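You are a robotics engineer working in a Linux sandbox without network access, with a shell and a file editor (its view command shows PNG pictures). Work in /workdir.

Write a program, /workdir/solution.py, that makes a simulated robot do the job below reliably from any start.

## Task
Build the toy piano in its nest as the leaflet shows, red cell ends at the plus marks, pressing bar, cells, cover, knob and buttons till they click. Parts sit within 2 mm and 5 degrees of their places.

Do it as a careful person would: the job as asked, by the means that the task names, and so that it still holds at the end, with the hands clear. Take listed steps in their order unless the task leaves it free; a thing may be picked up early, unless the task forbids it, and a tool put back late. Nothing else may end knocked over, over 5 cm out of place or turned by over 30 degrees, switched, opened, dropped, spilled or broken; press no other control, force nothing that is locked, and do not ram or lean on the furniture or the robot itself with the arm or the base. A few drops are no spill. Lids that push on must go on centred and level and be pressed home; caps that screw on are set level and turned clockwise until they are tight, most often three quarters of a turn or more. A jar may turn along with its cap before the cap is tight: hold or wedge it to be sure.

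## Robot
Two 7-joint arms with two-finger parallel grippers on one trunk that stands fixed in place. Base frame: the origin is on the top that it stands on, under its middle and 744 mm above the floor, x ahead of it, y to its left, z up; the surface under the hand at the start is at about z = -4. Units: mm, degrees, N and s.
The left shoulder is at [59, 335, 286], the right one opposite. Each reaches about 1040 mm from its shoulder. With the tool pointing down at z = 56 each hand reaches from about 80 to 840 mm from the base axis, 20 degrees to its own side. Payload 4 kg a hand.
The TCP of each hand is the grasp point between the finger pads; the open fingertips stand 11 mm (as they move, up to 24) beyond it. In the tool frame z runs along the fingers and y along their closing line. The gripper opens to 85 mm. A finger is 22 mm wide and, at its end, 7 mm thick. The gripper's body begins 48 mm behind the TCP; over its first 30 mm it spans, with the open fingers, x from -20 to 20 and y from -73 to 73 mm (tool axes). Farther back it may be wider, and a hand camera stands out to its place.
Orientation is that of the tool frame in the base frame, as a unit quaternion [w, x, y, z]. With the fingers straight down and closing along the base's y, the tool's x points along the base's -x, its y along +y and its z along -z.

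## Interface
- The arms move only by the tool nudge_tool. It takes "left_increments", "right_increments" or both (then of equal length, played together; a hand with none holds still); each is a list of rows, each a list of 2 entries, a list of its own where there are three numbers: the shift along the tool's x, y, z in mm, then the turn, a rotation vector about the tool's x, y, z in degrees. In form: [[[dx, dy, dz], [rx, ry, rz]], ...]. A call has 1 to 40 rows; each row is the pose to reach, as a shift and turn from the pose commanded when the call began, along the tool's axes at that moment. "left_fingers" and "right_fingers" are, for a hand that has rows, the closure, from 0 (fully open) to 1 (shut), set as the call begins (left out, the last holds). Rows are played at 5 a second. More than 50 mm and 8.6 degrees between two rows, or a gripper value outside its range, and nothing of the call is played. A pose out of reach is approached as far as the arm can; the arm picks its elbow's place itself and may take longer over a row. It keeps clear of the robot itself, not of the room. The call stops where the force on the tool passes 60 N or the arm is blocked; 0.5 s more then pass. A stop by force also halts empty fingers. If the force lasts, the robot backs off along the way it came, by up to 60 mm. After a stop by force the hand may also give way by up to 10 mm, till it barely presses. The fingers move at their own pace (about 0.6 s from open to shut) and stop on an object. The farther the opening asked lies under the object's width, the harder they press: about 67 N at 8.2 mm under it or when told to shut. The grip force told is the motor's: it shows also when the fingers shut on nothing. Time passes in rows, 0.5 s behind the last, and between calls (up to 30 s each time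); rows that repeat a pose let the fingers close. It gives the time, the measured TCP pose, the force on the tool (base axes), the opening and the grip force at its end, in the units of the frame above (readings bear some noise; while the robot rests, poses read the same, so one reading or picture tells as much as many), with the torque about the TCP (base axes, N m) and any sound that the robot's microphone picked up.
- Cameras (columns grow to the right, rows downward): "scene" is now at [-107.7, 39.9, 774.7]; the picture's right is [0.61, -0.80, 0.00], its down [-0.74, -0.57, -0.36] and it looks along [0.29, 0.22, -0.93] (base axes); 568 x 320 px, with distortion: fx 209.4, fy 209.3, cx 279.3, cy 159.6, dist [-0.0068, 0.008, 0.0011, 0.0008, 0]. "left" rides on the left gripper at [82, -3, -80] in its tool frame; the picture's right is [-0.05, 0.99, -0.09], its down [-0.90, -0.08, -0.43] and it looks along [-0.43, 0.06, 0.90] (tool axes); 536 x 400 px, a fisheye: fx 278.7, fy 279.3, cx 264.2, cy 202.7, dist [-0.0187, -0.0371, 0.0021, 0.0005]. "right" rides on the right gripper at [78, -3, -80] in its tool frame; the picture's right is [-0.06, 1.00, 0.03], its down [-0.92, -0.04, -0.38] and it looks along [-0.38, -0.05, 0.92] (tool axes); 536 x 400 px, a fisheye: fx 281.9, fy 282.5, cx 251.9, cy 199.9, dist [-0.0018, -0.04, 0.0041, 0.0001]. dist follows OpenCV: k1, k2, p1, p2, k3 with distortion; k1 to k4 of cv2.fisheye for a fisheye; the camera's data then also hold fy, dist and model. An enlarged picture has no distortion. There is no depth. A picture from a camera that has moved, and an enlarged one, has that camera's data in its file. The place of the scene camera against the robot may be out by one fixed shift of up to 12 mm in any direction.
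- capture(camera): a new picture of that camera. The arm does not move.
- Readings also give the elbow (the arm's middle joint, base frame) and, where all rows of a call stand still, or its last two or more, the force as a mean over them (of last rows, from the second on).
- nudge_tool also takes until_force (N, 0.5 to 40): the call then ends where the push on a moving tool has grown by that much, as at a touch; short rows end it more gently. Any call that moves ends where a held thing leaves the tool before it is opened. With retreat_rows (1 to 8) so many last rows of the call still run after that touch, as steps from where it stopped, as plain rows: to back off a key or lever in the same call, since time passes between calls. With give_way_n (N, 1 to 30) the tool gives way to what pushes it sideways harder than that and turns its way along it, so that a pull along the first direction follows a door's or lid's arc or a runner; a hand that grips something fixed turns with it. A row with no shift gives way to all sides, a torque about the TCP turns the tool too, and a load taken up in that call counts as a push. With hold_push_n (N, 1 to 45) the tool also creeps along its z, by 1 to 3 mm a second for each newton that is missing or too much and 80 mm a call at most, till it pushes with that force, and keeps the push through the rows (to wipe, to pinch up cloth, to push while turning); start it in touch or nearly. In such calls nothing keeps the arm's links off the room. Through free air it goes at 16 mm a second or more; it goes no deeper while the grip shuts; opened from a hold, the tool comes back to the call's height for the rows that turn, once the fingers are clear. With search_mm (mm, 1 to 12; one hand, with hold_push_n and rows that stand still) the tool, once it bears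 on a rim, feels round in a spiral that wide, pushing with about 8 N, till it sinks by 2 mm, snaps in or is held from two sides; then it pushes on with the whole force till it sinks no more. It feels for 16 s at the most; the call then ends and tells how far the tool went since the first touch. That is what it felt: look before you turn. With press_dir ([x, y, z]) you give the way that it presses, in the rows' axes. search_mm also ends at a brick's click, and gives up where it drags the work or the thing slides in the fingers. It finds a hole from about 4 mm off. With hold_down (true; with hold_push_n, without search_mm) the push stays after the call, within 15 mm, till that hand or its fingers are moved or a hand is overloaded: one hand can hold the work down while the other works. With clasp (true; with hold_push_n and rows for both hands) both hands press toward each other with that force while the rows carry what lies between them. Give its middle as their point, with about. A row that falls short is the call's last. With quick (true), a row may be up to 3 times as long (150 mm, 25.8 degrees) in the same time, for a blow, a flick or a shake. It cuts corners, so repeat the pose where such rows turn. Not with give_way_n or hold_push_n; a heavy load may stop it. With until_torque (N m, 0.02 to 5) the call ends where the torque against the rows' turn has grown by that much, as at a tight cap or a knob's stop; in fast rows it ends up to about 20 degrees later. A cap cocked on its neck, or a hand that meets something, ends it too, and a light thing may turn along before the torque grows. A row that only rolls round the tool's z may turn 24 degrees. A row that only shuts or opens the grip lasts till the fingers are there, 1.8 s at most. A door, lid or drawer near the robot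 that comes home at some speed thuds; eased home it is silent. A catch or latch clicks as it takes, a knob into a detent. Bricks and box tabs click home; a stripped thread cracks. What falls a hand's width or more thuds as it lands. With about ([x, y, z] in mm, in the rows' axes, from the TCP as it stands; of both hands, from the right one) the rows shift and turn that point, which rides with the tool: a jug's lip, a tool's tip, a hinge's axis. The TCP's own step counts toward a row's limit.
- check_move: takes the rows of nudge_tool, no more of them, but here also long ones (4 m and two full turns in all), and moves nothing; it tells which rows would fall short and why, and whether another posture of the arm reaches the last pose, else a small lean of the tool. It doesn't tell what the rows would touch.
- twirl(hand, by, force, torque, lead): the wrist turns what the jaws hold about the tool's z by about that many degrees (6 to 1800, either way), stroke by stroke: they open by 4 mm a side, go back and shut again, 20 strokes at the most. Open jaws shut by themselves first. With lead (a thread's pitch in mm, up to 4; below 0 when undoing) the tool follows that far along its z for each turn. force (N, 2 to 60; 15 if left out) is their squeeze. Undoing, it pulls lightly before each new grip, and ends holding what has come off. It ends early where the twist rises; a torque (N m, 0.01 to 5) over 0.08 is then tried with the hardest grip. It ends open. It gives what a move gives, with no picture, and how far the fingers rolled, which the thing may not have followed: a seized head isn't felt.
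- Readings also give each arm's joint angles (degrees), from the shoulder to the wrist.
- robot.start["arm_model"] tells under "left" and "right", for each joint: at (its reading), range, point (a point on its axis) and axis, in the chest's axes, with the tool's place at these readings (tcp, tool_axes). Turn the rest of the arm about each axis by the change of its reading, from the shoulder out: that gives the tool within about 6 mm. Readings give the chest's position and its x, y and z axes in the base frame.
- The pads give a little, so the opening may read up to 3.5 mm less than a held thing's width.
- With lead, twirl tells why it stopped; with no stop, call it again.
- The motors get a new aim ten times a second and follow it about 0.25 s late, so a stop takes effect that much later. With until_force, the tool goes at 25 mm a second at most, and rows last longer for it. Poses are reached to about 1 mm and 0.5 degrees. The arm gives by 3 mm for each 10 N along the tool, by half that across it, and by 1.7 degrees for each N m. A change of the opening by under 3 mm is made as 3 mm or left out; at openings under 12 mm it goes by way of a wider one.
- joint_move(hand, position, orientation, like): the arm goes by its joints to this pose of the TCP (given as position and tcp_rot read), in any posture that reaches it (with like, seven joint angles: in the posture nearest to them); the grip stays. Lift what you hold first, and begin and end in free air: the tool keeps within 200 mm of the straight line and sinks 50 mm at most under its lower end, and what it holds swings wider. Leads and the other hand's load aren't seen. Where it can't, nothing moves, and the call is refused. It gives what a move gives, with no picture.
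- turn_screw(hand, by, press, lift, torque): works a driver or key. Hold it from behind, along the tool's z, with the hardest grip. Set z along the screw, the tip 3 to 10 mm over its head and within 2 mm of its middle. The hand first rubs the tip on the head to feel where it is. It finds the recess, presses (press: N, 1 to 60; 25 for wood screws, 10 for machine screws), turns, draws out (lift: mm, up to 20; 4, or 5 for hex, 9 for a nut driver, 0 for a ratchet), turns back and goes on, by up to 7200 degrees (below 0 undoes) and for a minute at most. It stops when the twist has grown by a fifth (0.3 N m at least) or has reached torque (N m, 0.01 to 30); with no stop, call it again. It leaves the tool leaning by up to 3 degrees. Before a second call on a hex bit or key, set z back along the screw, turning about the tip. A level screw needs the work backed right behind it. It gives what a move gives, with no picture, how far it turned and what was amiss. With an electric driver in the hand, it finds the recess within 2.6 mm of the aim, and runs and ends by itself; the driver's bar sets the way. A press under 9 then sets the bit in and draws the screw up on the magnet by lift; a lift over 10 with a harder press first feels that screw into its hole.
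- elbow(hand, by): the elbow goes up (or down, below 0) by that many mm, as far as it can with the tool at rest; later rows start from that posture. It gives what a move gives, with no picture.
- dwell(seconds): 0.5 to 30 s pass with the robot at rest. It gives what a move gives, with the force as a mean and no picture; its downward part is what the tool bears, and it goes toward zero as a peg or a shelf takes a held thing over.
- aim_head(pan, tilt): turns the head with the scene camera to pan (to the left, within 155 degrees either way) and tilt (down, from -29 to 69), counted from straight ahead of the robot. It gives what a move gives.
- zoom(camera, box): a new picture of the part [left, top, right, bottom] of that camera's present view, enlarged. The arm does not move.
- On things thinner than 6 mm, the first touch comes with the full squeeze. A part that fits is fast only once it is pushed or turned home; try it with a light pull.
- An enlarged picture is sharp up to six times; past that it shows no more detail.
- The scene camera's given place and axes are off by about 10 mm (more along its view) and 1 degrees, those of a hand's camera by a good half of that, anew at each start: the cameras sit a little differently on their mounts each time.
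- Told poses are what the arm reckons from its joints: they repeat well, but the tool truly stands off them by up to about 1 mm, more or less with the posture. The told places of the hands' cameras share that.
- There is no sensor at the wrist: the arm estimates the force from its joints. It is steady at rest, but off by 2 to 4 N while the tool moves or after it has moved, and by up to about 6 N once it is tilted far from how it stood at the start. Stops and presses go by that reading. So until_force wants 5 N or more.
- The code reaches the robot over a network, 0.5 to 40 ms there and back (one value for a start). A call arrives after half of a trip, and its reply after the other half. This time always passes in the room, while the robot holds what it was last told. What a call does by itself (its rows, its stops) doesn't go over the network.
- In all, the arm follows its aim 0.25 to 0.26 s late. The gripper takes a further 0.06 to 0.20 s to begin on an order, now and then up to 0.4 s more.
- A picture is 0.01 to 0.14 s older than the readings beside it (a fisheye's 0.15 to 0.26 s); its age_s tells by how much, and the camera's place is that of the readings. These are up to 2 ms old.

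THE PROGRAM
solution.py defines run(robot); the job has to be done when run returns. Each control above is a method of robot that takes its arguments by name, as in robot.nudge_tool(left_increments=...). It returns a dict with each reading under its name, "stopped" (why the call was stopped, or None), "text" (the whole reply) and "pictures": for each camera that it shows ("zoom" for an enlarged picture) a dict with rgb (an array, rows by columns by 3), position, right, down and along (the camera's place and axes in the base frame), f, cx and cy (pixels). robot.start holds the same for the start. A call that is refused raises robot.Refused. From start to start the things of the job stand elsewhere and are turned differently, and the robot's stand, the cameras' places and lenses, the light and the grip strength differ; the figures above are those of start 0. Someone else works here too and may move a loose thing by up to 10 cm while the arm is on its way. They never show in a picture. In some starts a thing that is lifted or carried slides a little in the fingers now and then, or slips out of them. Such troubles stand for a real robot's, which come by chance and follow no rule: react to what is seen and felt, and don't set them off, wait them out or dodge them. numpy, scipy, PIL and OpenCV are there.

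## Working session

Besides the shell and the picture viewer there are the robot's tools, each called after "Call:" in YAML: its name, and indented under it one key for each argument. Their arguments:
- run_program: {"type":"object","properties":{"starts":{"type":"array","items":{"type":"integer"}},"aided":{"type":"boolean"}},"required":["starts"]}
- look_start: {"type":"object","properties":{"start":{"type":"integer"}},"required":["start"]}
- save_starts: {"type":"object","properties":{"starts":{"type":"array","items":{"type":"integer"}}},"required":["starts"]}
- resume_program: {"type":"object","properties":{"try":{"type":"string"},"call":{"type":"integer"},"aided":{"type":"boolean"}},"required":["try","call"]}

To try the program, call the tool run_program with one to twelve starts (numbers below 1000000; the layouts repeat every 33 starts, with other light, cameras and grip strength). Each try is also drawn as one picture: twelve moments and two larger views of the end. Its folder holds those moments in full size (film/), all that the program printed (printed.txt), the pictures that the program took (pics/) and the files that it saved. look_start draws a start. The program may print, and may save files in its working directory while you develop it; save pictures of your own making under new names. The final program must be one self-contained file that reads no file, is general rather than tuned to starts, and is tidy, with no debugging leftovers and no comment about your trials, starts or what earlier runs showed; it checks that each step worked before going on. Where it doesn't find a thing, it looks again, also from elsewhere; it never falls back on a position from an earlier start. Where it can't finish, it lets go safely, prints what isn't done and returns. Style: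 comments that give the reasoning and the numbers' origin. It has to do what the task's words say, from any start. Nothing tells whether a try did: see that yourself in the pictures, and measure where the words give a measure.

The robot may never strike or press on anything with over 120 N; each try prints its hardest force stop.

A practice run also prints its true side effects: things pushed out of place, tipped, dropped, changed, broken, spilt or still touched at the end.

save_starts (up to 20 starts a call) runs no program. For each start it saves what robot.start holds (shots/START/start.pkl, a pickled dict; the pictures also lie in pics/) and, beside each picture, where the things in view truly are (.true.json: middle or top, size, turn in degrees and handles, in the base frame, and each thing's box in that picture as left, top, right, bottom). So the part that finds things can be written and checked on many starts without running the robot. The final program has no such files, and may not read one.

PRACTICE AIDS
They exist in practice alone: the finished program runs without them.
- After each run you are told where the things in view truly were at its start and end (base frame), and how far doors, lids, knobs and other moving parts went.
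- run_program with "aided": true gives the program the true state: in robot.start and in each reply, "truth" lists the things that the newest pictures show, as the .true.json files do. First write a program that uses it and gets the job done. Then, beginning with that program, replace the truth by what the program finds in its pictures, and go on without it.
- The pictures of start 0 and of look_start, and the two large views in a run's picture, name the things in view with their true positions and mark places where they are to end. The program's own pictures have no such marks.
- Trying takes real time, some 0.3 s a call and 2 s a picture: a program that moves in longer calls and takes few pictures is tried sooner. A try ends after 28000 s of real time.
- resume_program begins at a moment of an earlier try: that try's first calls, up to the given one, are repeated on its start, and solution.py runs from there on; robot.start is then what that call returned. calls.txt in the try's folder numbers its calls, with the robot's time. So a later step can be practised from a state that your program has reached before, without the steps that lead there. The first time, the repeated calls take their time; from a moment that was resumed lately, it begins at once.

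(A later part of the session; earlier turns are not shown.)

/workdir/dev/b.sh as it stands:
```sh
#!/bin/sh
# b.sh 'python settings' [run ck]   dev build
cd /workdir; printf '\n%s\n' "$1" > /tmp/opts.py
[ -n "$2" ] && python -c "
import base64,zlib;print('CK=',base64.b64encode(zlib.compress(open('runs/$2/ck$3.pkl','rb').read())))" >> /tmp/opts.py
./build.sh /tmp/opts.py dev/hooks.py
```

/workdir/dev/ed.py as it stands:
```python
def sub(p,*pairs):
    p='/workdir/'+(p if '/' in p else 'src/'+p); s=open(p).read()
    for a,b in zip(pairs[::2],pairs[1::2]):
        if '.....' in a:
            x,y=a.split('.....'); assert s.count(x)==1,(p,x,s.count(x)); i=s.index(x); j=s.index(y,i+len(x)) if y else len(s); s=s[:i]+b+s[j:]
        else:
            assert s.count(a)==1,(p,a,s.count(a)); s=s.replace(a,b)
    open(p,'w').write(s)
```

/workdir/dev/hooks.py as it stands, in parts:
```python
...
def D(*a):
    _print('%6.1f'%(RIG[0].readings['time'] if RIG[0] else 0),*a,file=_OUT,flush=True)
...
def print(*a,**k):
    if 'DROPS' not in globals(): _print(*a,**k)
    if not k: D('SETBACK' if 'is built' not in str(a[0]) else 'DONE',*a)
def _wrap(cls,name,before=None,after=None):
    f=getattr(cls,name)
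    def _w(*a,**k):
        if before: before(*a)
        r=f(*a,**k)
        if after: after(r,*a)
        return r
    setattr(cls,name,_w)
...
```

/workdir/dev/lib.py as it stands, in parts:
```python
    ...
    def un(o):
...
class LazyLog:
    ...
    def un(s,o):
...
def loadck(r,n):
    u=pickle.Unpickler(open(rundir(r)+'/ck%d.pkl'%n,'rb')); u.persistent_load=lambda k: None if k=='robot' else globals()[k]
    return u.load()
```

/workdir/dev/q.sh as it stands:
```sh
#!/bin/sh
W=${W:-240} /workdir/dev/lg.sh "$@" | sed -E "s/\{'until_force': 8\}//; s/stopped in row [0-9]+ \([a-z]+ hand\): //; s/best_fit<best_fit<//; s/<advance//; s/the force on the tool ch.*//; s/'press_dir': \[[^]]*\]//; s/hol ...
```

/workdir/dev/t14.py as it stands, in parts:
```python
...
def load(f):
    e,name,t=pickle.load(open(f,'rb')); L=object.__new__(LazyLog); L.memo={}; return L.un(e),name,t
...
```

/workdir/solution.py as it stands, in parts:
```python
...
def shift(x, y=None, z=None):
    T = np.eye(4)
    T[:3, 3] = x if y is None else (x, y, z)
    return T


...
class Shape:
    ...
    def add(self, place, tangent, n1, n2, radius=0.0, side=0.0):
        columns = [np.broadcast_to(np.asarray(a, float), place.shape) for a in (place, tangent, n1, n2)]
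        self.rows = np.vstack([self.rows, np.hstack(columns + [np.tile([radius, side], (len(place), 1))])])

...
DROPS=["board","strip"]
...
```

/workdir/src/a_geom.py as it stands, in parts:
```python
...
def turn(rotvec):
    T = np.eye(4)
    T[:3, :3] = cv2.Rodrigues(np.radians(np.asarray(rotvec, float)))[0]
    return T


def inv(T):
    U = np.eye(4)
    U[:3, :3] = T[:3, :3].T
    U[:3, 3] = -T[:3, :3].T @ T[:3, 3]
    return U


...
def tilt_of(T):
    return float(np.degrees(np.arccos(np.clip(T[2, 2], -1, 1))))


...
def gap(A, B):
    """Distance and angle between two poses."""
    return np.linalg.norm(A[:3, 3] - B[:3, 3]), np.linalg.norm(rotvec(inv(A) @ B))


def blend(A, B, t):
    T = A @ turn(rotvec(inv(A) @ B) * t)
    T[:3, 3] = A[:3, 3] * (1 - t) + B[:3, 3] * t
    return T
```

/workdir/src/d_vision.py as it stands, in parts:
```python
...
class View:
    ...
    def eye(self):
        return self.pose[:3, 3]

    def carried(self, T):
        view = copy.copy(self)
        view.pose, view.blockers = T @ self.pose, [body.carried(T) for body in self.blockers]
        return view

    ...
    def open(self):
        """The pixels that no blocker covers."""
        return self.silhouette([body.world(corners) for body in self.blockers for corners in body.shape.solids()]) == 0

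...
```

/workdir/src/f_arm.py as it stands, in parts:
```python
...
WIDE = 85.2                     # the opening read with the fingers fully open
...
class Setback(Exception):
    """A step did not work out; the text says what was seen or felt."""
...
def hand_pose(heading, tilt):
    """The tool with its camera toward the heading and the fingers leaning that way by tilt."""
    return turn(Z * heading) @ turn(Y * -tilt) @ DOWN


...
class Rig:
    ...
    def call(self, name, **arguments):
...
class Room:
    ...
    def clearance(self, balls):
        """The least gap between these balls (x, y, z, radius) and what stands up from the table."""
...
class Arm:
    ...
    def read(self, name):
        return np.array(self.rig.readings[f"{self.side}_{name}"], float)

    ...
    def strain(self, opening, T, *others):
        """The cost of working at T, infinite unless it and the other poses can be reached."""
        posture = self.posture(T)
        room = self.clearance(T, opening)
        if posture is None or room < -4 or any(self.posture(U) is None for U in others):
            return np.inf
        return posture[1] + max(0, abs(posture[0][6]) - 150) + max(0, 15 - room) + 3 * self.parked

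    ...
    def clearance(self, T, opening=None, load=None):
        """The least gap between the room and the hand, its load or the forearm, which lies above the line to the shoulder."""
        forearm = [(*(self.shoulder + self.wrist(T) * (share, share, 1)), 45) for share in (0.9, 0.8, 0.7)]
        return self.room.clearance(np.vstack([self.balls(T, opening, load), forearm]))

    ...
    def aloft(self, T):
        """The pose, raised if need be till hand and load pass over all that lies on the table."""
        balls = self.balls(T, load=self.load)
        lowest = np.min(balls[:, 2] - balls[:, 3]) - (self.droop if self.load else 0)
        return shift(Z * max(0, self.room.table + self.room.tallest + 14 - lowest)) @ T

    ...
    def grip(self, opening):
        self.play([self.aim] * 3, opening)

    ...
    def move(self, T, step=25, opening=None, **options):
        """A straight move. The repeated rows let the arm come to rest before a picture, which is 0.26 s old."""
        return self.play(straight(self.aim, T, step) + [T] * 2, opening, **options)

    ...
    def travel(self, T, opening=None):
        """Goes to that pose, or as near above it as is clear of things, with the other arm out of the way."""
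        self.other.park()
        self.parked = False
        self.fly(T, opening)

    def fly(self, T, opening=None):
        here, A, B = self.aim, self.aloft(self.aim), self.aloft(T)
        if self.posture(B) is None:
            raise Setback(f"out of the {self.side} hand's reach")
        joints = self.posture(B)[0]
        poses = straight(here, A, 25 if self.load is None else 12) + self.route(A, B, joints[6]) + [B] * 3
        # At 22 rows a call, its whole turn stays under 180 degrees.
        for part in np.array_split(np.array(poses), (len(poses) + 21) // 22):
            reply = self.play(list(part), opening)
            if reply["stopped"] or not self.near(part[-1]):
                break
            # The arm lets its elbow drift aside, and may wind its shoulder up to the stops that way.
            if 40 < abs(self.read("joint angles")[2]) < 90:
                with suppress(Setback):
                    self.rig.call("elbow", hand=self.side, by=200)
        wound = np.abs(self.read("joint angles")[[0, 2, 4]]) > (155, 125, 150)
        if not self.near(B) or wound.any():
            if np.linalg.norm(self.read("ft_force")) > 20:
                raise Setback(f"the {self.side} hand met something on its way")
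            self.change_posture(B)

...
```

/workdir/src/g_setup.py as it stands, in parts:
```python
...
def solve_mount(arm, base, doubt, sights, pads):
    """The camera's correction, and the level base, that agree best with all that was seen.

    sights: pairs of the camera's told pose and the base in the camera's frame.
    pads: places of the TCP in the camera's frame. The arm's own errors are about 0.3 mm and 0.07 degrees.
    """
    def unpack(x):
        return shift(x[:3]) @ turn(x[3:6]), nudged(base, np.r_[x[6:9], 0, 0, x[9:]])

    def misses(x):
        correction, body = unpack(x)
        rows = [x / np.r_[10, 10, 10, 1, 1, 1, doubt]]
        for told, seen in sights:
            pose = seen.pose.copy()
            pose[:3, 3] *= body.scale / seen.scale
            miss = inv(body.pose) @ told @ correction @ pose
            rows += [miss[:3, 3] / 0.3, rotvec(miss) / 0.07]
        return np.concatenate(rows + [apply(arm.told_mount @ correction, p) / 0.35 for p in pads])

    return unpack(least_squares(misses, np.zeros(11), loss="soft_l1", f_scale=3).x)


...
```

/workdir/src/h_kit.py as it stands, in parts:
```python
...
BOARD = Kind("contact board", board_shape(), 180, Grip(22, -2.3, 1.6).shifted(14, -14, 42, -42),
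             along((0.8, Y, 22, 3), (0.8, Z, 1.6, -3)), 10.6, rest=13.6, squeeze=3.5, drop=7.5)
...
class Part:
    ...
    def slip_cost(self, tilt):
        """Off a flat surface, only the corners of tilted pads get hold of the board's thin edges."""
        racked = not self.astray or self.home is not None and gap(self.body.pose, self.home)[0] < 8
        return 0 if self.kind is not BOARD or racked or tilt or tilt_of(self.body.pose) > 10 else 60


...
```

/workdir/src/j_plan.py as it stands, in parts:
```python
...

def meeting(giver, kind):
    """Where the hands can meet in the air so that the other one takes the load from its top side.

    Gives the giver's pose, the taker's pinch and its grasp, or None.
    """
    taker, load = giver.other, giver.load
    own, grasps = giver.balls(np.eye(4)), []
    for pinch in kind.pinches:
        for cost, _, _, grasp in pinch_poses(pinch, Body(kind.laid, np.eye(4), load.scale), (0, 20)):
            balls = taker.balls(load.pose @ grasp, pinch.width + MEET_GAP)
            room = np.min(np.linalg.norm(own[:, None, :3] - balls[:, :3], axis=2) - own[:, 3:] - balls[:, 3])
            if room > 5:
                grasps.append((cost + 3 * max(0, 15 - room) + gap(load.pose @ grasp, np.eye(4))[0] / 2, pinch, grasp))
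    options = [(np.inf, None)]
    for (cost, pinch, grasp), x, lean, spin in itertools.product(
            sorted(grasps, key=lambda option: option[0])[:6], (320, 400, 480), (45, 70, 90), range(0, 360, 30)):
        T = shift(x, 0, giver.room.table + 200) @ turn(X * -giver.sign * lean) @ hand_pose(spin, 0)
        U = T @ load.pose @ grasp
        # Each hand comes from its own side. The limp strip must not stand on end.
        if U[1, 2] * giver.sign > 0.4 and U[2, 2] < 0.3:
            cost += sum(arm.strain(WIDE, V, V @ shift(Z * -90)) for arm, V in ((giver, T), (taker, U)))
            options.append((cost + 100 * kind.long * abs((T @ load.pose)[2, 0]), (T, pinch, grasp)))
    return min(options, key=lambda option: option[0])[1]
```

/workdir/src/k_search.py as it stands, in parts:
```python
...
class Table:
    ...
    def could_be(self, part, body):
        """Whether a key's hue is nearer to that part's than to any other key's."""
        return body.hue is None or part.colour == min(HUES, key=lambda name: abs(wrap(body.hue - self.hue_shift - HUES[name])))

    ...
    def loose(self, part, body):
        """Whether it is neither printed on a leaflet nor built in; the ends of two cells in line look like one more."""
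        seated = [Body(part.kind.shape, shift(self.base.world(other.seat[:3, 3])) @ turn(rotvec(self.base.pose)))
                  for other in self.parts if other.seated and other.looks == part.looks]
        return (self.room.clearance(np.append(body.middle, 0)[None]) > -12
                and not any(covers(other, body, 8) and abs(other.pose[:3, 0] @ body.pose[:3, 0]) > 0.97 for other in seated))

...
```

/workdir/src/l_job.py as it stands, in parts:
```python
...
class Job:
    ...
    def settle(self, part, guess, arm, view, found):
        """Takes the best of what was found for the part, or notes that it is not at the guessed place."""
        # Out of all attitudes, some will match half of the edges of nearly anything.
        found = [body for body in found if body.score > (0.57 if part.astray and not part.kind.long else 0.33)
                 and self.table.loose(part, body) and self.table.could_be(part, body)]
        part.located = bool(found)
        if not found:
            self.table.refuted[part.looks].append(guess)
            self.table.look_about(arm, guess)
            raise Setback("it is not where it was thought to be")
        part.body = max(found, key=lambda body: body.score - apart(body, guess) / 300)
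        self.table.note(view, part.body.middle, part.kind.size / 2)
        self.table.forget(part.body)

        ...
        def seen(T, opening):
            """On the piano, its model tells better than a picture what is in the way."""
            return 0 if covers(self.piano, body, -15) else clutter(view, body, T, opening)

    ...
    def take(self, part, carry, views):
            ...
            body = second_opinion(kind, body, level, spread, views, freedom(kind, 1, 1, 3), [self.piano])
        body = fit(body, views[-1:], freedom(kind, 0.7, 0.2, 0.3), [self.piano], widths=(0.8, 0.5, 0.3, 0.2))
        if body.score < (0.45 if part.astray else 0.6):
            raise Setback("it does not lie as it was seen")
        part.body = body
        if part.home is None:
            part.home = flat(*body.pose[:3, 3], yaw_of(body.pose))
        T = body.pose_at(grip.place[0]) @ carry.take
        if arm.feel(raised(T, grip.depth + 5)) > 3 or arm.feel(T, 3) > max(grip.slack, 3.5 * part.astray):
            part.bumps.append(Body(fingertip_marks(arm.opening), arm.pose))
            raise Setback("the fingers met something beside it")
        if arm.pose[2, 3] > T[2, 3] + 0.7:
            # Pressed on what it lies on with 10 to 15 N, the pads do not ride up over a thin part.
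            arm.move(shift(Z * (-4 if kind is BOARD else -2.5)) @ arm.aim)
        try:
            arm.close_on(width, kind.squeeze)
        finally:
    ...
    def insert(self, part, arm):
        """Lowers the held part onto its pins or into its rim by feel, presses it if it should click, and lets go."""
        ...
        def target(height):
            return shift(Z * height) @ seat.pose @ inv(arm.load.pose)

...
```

```bash
cd /workdir; awk '$1>34 && $1<70' runs/031_start133/dev.txt | grep -E " c[0-9]+ |view" | sed -E 's/ +/ /g' | cut -c1-170; cat > /tmp/t.py <<'EOF'
exec(open('/workdir/dev/lib.py').read())
import re
out=[]
for d in sorted(glob.glob('/workdir/runs/03[01]_*')+glob.glob('/workdir/runs/024_*')):
    txt=open(d+'/dev.txt').read(); ck=int(re.search(r'TRY ck(\d+)',txt)[1]); j=loadck(os.path.basename(d),ck); s=int(d.split('start')[1])
    L=LazyLog(os.path.basename(d)); line=str(s)
    for i,e in enumerate(L.raw[:40]):
        if e[0]=='fit' and e[3].startswith('base_from_hand'):
            v=e[1]['views'][0]; arm=j.arms[v['who'].startswith('right')]; seen=L.un(e[2]).carried(inv(v['pose']))
            pose=seen.pose.copy(); pose[:3,3]*=j.piano.scale/seen.scale; miss=inv(j.piano.pose)@v['pose']@arm.correction@pose
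            line+=' %s%.1f/%.2f'%(arm.side[0],*gap(miss,np.eye(4)))
    print(line); del L
EOF
python /tmp/t.py
```

```text
 38.7 c16 nudge r fly<park<travel 16 p [454.5, -434.8, 243.4] F [0.3, 0.6, 1.0] o 47.9 0.0 q [13, 18, 30, 99, -3, 64, -85] 
 43.2 c17 nudge r fly<park<travel 16 p [139.7, -784.1, 310.3] F [-0.7, -0.1, 0.5] o 47.9 0.0 q [-47, 26, 52, 81, -20, 83, -73] 
 45.0 c18 elbow r park<travel<calibrate 0 p [139.6, -784.2, 310.4] F [-0.6, 0.4, 0.3] o 47.9 0.1 q [-66, 22, 22, 80, -8, 80, -85] {'right hand out of reach, approached as
 49.1 c19 nudge l fly<travel<calibrate 14 p [438.1, 426.4, 200.4] F [-2.5, -0.5, -1.6] o 85.3 0.1 q [-45, 20, -15, 111, -24, 54, 128] 
 53.1 c20 nudge l fly<travel<calibrate 14 p [326.6, 83.7, 111.0] F [-4.5, 1.7, -3.3] o 85.3 0.0 q [-25, 43, -42, 132, -52, 23, 141] 
 55.1 c21 elbow l travel<calibrate<run 0 p [326.7, 83.7, 111.0] F [-4.6, 0.9, -1.2] o 85.3 0.1 q [0, 34, -7, 133, -72, 44, 161] {'left hand out of reach, approached as fa
 55.1 view 5 left calibrate<run<run
 60.0 c23 nudge l fly<travel<calibrate 18 p [326.0, -8.8, 129.3] F [-2.4, -0.2, -2.7] o 85.3 0.0 q [68, 44, 43, 90, -37, 79, -14] 
 61.7 c24 elbow l travel<calibrate<run 0 p [325.6, -8.5, 129.1] F [-1.9, 0.0, -1.6] o 85.3 0.0 q [54, 40, 19, 90, -24, 72, -26] {'left hand out of reach, approached as fa
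 65.6 c25 nudge l fly<travel<calibrate 17 p [283.2, -166.7, 144.0] F [1.5, 0.2, -1.9] o 85.3 0.0 q [86, 66, 46, 43, -21, 105, -135] 
 67.3 c26 elbow l travel<calibrate<run 0 p [284.7, -166.8, 145.2] F [1.2, -0.5, -1.7] o 85.3 0.0 q [78, 62, 17, 41, 1, 103, -147] {'left hand out of reach, approached as 
 67.3 view 6 left calibrate<run<run
 69.3 c28 nudge l grip<calibrate<run 3 p [284.2, -166.6, 144.4] F [0.9, 0.7, -3.1] o 70.6 0.0 q [78, 62, 17, 41, 1, 103, -146] 
 69.3 view 7 left calibrate<run<run
17 r0.7/0.19 r1.0/0.05 r0.7/0.14 l0.4/0.06 l0.4/0.10
18 l1.4/0.23 l2.1/0.11 l1.5/0.22 r0.6/0.11 r0.7/0.09
20 l0.7/0.19 l0.7/0.08 l1.0/0.22 r0.1/0.06 r0.0/0.08
23 l0.3/0.08 l0.3/0.08 l0.5/0.07 r0.1/0.03 r0.2/0.05
26 l0.4/0.16 l0.1/0.09 l0.3/0.24 r0.4/0.06 r0.3/0.08
28 r1.0/0.12 r1.0/0.04 r1.0/0.11 l0.4/0.07 l0.4/0.13
38 l0.7/0.14 l0.8/0.16 l0.7/0.18 r0.1/0.10 r0.1/0.14
40 l0.4/0.09 l0.3/0.09 l0.5/0.13 r0.3/0.04 r0.4/0.04
49 l1.5/0.21 l1.7/0.17 l1.7/0.22 r0.9/0.05 r0.6/0.08
100 r0.9/0.05 r1.0/0.09 r0.7/0.13 l0.3/0.15 l0.3/0.13
102 r0.3/0.05 r0.2/0.08 r0.2/0.11 l0.3/0.08 l0.3/0.12
104 l0.5/0.10 l0.4/0.06 l0.6/0.09 r0.2/0.08 r0.2/0.10
106 l1.0/0.23 l0.7/0.06 l0.8/0.19 r0.2/0.13 r0.2/0.10
108 l1.1/0.21 l1.0/0.06 l1.0/0.27 r0.5/0.10 r0.4/0.13
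115 l0.6/0.11 l0.6/0.12 l0.7/0.02 r0.3/0.05 r0.3/0.05
117 l0.6/0.11 l0.2/0.11 l1.1/0.12 r0.3/0.10 r0.3/0.13
119 l1.2/0.18 l1.1/0.11 l1.2/0.19 r0.2/0.13 r0.2/0.19
129 l0.4/0.16 l0.3/0.07 l0.4/0.17 r0.1/0.11 r0.1/0.10
131 l1.0/0.10 l0.9/0.13 l1.2/0.11 r2.0/0.15 r2.6/0.17
133 r5.7/0.17 r5.4/0.10 r5.8/0.17 l0.7/1.14 l2.0/0.51
134 r1.8/0.28 r1.1/0.13 r1.4/0.25 l0.1/0.12 l0.1/0.14
135 r0.7/0.29 r0.8/0.25 r0.7/0.04 l0.3/0.12 l0.3/0.14
136 l1.2/0.17 l1.5/0.03 l1.5/0.13 r0.1/0.07 r0.1/0.09
137 l0.7/0.11 l0.7/0.08 l0.6/0.12 r0.1/0.06 r0.2/0.05
138 r0.6/0.26 r0.4/0.13 r0.5/0.22 l0.1/0.15 l0.1/0.18
139 l1.1/0.21 l1.0/0.14 l1.0/0.20 r0.2/0.08 r0.2/0.09
140 l0.4/0.11 l0.4/0.15 l0.4/0.20 r0.3/0.06 r0.3/0.06
141 l0.7/0.11 l0.8/0.05 l0.6/0.12 r0.6/0.08 r0.6/0.09
142 l0.3/0.16 l0.5/0.04 l0.4/0.11 r0.2/0.10 r0.2/0.07
143 l0.4/0.19 l0.7/0.03 l0.7/0.17 r0.3/0.06 r0.2/0.07
144 l0.5/0.12 l0.6/0.03 l0.8/0.10 r0.1/0.04 r0.2/0.03
```

```bash
cd /workdir; cat > /tmp/e.py <<'EOF'
import sys; sys.path.insert(0,'/workdir/dev')
from ed import sub
sub('f_arm.py','''                    self.rig.call("elbow", hand=self.side, by=200)
''','''                    self.rig.call("elbow", hand=self.side, by=200)
                self.move(part[-1])
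''')
sub('g_setup.py','''    return unpack(least_squares(misses, np.zeros(11), loss="soft_l1", f_scale=3).x)
''','''    correction, body = unpack(least_squares(misses, np.zeros(11), loss="soft_l1", f_scale=3).x)
    if any(gap(body.pose, told @ correction @ seen.pose)[1] > 0.55 for told, seen in sights):
        raise Setback(f"the {arm.side} camera's views of the base do not agree")
    return correction, body
''')
EOF
python /tmp/e.py; W=150 N=40 dev/q.sh 031_start137 587 770 'feel<take|close_on|move<take|PLAN|left the tool' | grep -v "take [678] " 
```

```text
 587.9 PLAN contact board [509.52 -50.08 -0.68] tilt 2 right Grip [14 0] 22 0 13 65 
 602.6 c217 r move<feel<take 9  p [517.0,-40.2,41.6] F [1.5,0.3,-0.7] o 29.6 0.1 {'hardest press of base,trunk or arm so far': '31 N
 604.4 c219 r move<feel<take 5  p [516.5,-40.1,30.6] F [2.0,-0.3,-0.6] o 29.6 0.1 {'hardest press of base,trunk or arm so far': '31 
 605.9 c220 r move<feel<take 5  p [517.2,-40.1,25.0] F [1.2,-1.3,4.7] o 29.6 0.2 {'hardest press of base,trunk or arm so far': '31 N
 607.0 c221 r move<take 3 p [519.3,-41.3,24.3] F [1.7,-2.6,9.5] o 29.6 1.4 {'hardest press of base,trunk or arm so far': '31 N'}
 608.5 c222 r grip<close_on<take 3 p [520.7,-40.5,25.6] F [2.4,-2.3,11.2] o 17.6 8.2 {'hardest press of base,trunk or arm so far': '31 N'}
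 609.6 c223 r fly<travel<insert 18 p [516.4,-40.6,47.7] F [0.3,0.7,0.7] o 16.4 0.1 STOP the held thing left the tool; t
 622.2 PLAN contact board [507.93 -49.37 -0.8 ] tilt 2 right Grip [-14 0] 22 0 13 73 
 636.9 c233 r move<feel<take 9  p [501.1,-62.8,41.5] F [0.9,0.4,0.9] o 28.8 0.1 {'hardest press of base,trunk or arm so far': '31 N'
 638.6 c235 r move<feel<take 5  p [501.8,-62.7,31.4] F [0.7,0.7,-0.2] o 28.8 0.1 {'hardest press of base,trunk or arm so far': '31 N
 641.5 c237 r move<take 3 p [504.1,-63.2,24.6] F [0.2,-2.8,12.0] o 28.8 1.7 {'hardest press of base,trunk or arm so far': '31 N'}
 642.8 c238 r grip<close_on<take 3 p [504.7,-61.5,25.2] F [1.2,0.1,13.1] o 20.0 16.5 {'hardest press of base,trunk or arm so far': '31 N'}
 643.8 c239 r fly<travel<insert 18 p [502.0,-62.1,51.2] F [1.9,0.6,0.0] o 16.8 0.0 STOP the held thing left the tool; t
 656.4 PLAN contact board [507.5 -47.87 -1. ] tilt 2 right Grip [14 0] 22 0 20 93 
 671.3 c249 r move<feel<take 9  p [515.1,-39.3,41.5] F [-0.9,0.1,-1.0] o 28.4 0.0 {'hardest press of base,trunk or arm so far': '31 
 673.0 c251 r move<feel<take 5  p [514.5,-39.9,30.6] F [0.0,-1.1,-1.2] o 28.4 0.1 {'hardest press of base,trunk or arm so far': '31 
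 674.4 c252 r move<feel<take 5  p [514.9,-39.8,25.8] F [0.8,-1.3,0.2] o 28.4 0.4 STOP the force on th
 687.4 PLAN contact board [507.51 -48.03 -0.68] tilt 2 left Grip [-14 0] 22 0 13 95 
 716.9 c266 l move<feel<take 11  p [500.2,-61.0,41.9] F [-0.7,0.1,0.4] o 28.8 0.1 {'hardest press of base,trunk or arm so far': '31 
 718.6 c268 l move<feel<take 5  p [501.0,-61.2,31.3] F [-1.4,-1.1,0.7] o 28.8 0.0 {'hardest press of base,trunk or arm so far': '31 
 720.2 c269 l move<feel<take 5  p [501.3,-61.7,24.9] F [-0.8,1.0,5.2] o 28.8 0.1 {'hardest press of base,trunk or arm so far': '31 N
 721.3 c270 l move<take 3 p [502.7,-62.4,24.3] F [-0.2,1.0,10.1] o 29.1 0.9 {'hardest press of base,trunk or arm so far': '31 N'}
 723.0 c271 l grip<close_on<take 3 p [502.8,-63.5,25.1] F [1.1,0.3,10.4] o 20.0 14.9 {'hardest press of base,trunk or arm so far': '31 N'}
 724.0 c272 l fly<travel<insert 16 p [501.3,-61.8,49.3] F [0.2,1.7,1.5] o 17.2 0.5 STOP the held thing left the tool; th
 740.0 PLAN contact board [507.01 -47.14 -0.18] tilt 2 right Grip [-14 0] 22 0 20 107 
```

```bash
cd /workdir; cat > /tmp/e.py <<'EOF'
import sys; sys.path.insert(0,'/workdir/dev')
from ed import sub
sub('l_job.py','''            # Should it fall on the way, then askew.....        arm.travel(target(kind.entry + 20))''','''            carry_askew(arm, target(kind.entry + 20))
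''','''max(grip.slack, 3.5 * part.astray)''','''max(grip.slack, (3.5 + kind.long) * part.astray)''',
'''        found = [body for body in found if body.score > (0.57 if part.astray and not part.kind.long else 0.33)
                 and self.table.loose(part, body) and self.table.could_be(part, body)]
''','''        # Once it has been sought in vain a few times, a poorer match has to do.
        least = (0.57 if part.astray and not part.kind.long else 0.33) - 0.04 * min(len(self.table.refuted[part.looks]), 3)
        found = [body for body in found if body.score > least and self.table.loose(part, body) and self.table.could_be(part, body)]
''')
sub('h_kit.py','''        return 0 if self.kind is not BOARD or racked or tilt or tilt_of(self.body.pose) > 10 else 60
''','''        return 0 if self.kind is not BOARD or racked or tilt_of(self.body.pose) > 10 else 4 * max(0, 20 - abs(tilt))
''')
sub('j_plan.py','''def meeting(giver, kind):''','''def carry_askew(arm, T):
    """Brings a long part to above T, turned by 30 degrees on the way, unless it has to turn farther anyhow.

    Should it fall, it then comes to lie across the base's walls and rail, not in a groove too narrow for the fingers.
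    """
    here, there = arm.aloft(arm.aim), arm.aloft(T)
    ways = [(0, [])]
    for yaw, share in itertools.product((30, -30, 20, -20), (0, 0.1, 0.2)):
        poses = [U @ arm.load.pose @ turn(Z * yaw) @ inv(arm.load.pose) for U in (blend(here, there, share), there)]
        poses = [U for U in poses if arm.strain(arm.opening, U) < 40 and arm.clearance(U, load=arm.load) > 10]
        if gap(here, there)[1] < 90:
            ways.append((50 * share + sum(arm.strain(arm.opening, U) - 40 - 2 * abs(yaw) for U in poses), poses))
    for U in min(ways, key=lambda way: way[0])[1]:
        arm.travel(U)


def meeting(giver, kind):''')
EOF
python /tmp/e.py; grep -l "hardest press" runs/0{16,17,18,24,30,31}_*/dev.txt; grep -B3 -m1 "hardest press" runs/031_start137/dev.txt | sed -E 's/ +/ /g' | cut -c1-330;  dev/b.sh 'UPTO=2
DROPS=["board","strip"]
SHARE=(0.2,0.97)'; sed -n '/^if .DROPS. in globals/,/Arm.play=/p' dev/hooks.py | head -3
```

```text
runs/031_start137/dev.txt
 450.6 c161 nudge r fly<hand_over<advance 15 p [458.2, -128.7, 185.5] F [-2.1, 1.7, -3.1] o 41.6 0.0 q [-10, 63, 5, 103, -72, 102, -100] STOP stopped in row 13 (right hand): the arm was blocked (hand on something outside); the commanded pose is now the measured one {'the right wrist leant on something, up to 36 N': '', 'stopped 
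 452.1 c162 nudge r move<change_posture<fly 5 p [457.4, -128.5, 245.4] F [-3.5, 3.5, -2.4] o 41.6 0.0 q [-13, 55, 1, 106, -71, 100, -106] {'the right wrist leant on something, up to 6 N': ''}
 453.7 c163 joint r fly<hand_over<advance 0 p [455.2, -124.0, 243.4] F [-3.8, 2.1, -3.0] o 41.6 0.1 q [-13, 56, 0, 105, -71, 100, -107] 
 455.2 c164 nudge r move<change_posture<fly 5 p [456.4, -123.7, 187.0] F [-2.8, 2.8, -2.1] o 41.6 0.1 q [-13, 64, 0, 103, -70, 98, -102] {'the right wrist leant on something, up to 31 N': '', 'hardest press of base, trunk or arm so far': '31 N'}
2707 solution.py
if 'DROPS' in globals():
    _play=Arm.play; _cur=[None]; _wrap(Job,'advance',lambda j,p:_cur.__setitem__(0,p))
    _left=[None]; _done=set()
```

```bash
cd /workdir; cat > /tmp/e.py <<'EOF'
import sys; sys.path.insert(0,'/workdir/dev')
from ed import sub
sub('j_plan.py','''    for (cost, pinch, grasp), x, lean, spin in itertools.product(.....        U = T @''','''    places = [(280, 0), (360, 0), (440, 0), (360, 120), (360, -120)]
    for (cost, pinch, grasp), place, lean, spin in itertools.product(
            sorted(grasps, key=lambda option: option[0])[:6], places, (45, 70, 90), range(0, 360, 30)):
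        T = shift(*place, giver.room.table + 200) @ turn(X * -giver.sign * lean) @ hand_pose(spin, 0)
''','''            cost += sum(arm.strain(WIDE, V, V @ shift(Z * -90)) for arm, V in ((giver, T), (taker, U)))
''','''            for arm, V in ((giver, T), (taker, U)):
                drawn_back = V @ shift(Z * -90)
                cost += arm.strain(WIDE, V, drawn_back) + 3 * max(0, 50 - arm.clearance(drawn_back, WIDE))
''')
sub('f_arm.py','''            if np.linalg.norm(self.read("ft_force")) > 20:
''','''            if np.linalg.norm(self.read("ft_force")) > 20 or "leant on" in reply["text"]:
''')
sub('dev/hooks.py','''    _left=[None]; _done=set().....    Arm.play=_play2''','''    _goal={}; _done=set()
    def _ins(job,p,arm):
        if p.name not in _done and any(n in p.name for n in DROPS):
            _done.add(p.name); rng=np.random.default_rng(int(abs(arm.pose[0,3])*10+RIG[0].readings['time']*10)); seat=job.seat(p).pose[:2,3]
            _goal[p.name]=(seat,np.linalg.norm((arm.pose@arm.load.pose)[:2,3]-seat)*(1-rng.uniform(*globals().get('SHARE',(0.3,0.97)))))
    _wrap(Job,'insert',_ins)
    def _play2(self,poses,opening=None,**o):
        if self.load and _cur[0].name in _goal:
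            seat,d=_goal[_cur[0].name]; ks=[k for k,T in enumerate(poses) if np.linalg.norm((T@self.load.pose)[:2,3]-seat)<d+25]
            if ks:
                k=max(ks[0],1); del _goal[_cur[0].name]; _play(self,poses[:k]); D('DROPPED',_cur[0].name); return _play(self,poses[k:k+4]+[poses[:k+4][-1]]*2,max(self.opening+8,12.5))
        return _play(self,poses,opening,**o)
''')
EOF
python /tmp/e.py; dev/b.sh 'UPTO=2
DROPS=["board","strip"]
SHARE=(0.05,0.99)'; python -c "import ast;ast.parse(open('solution.py').read())"
```

```text
2709 solution.py
```

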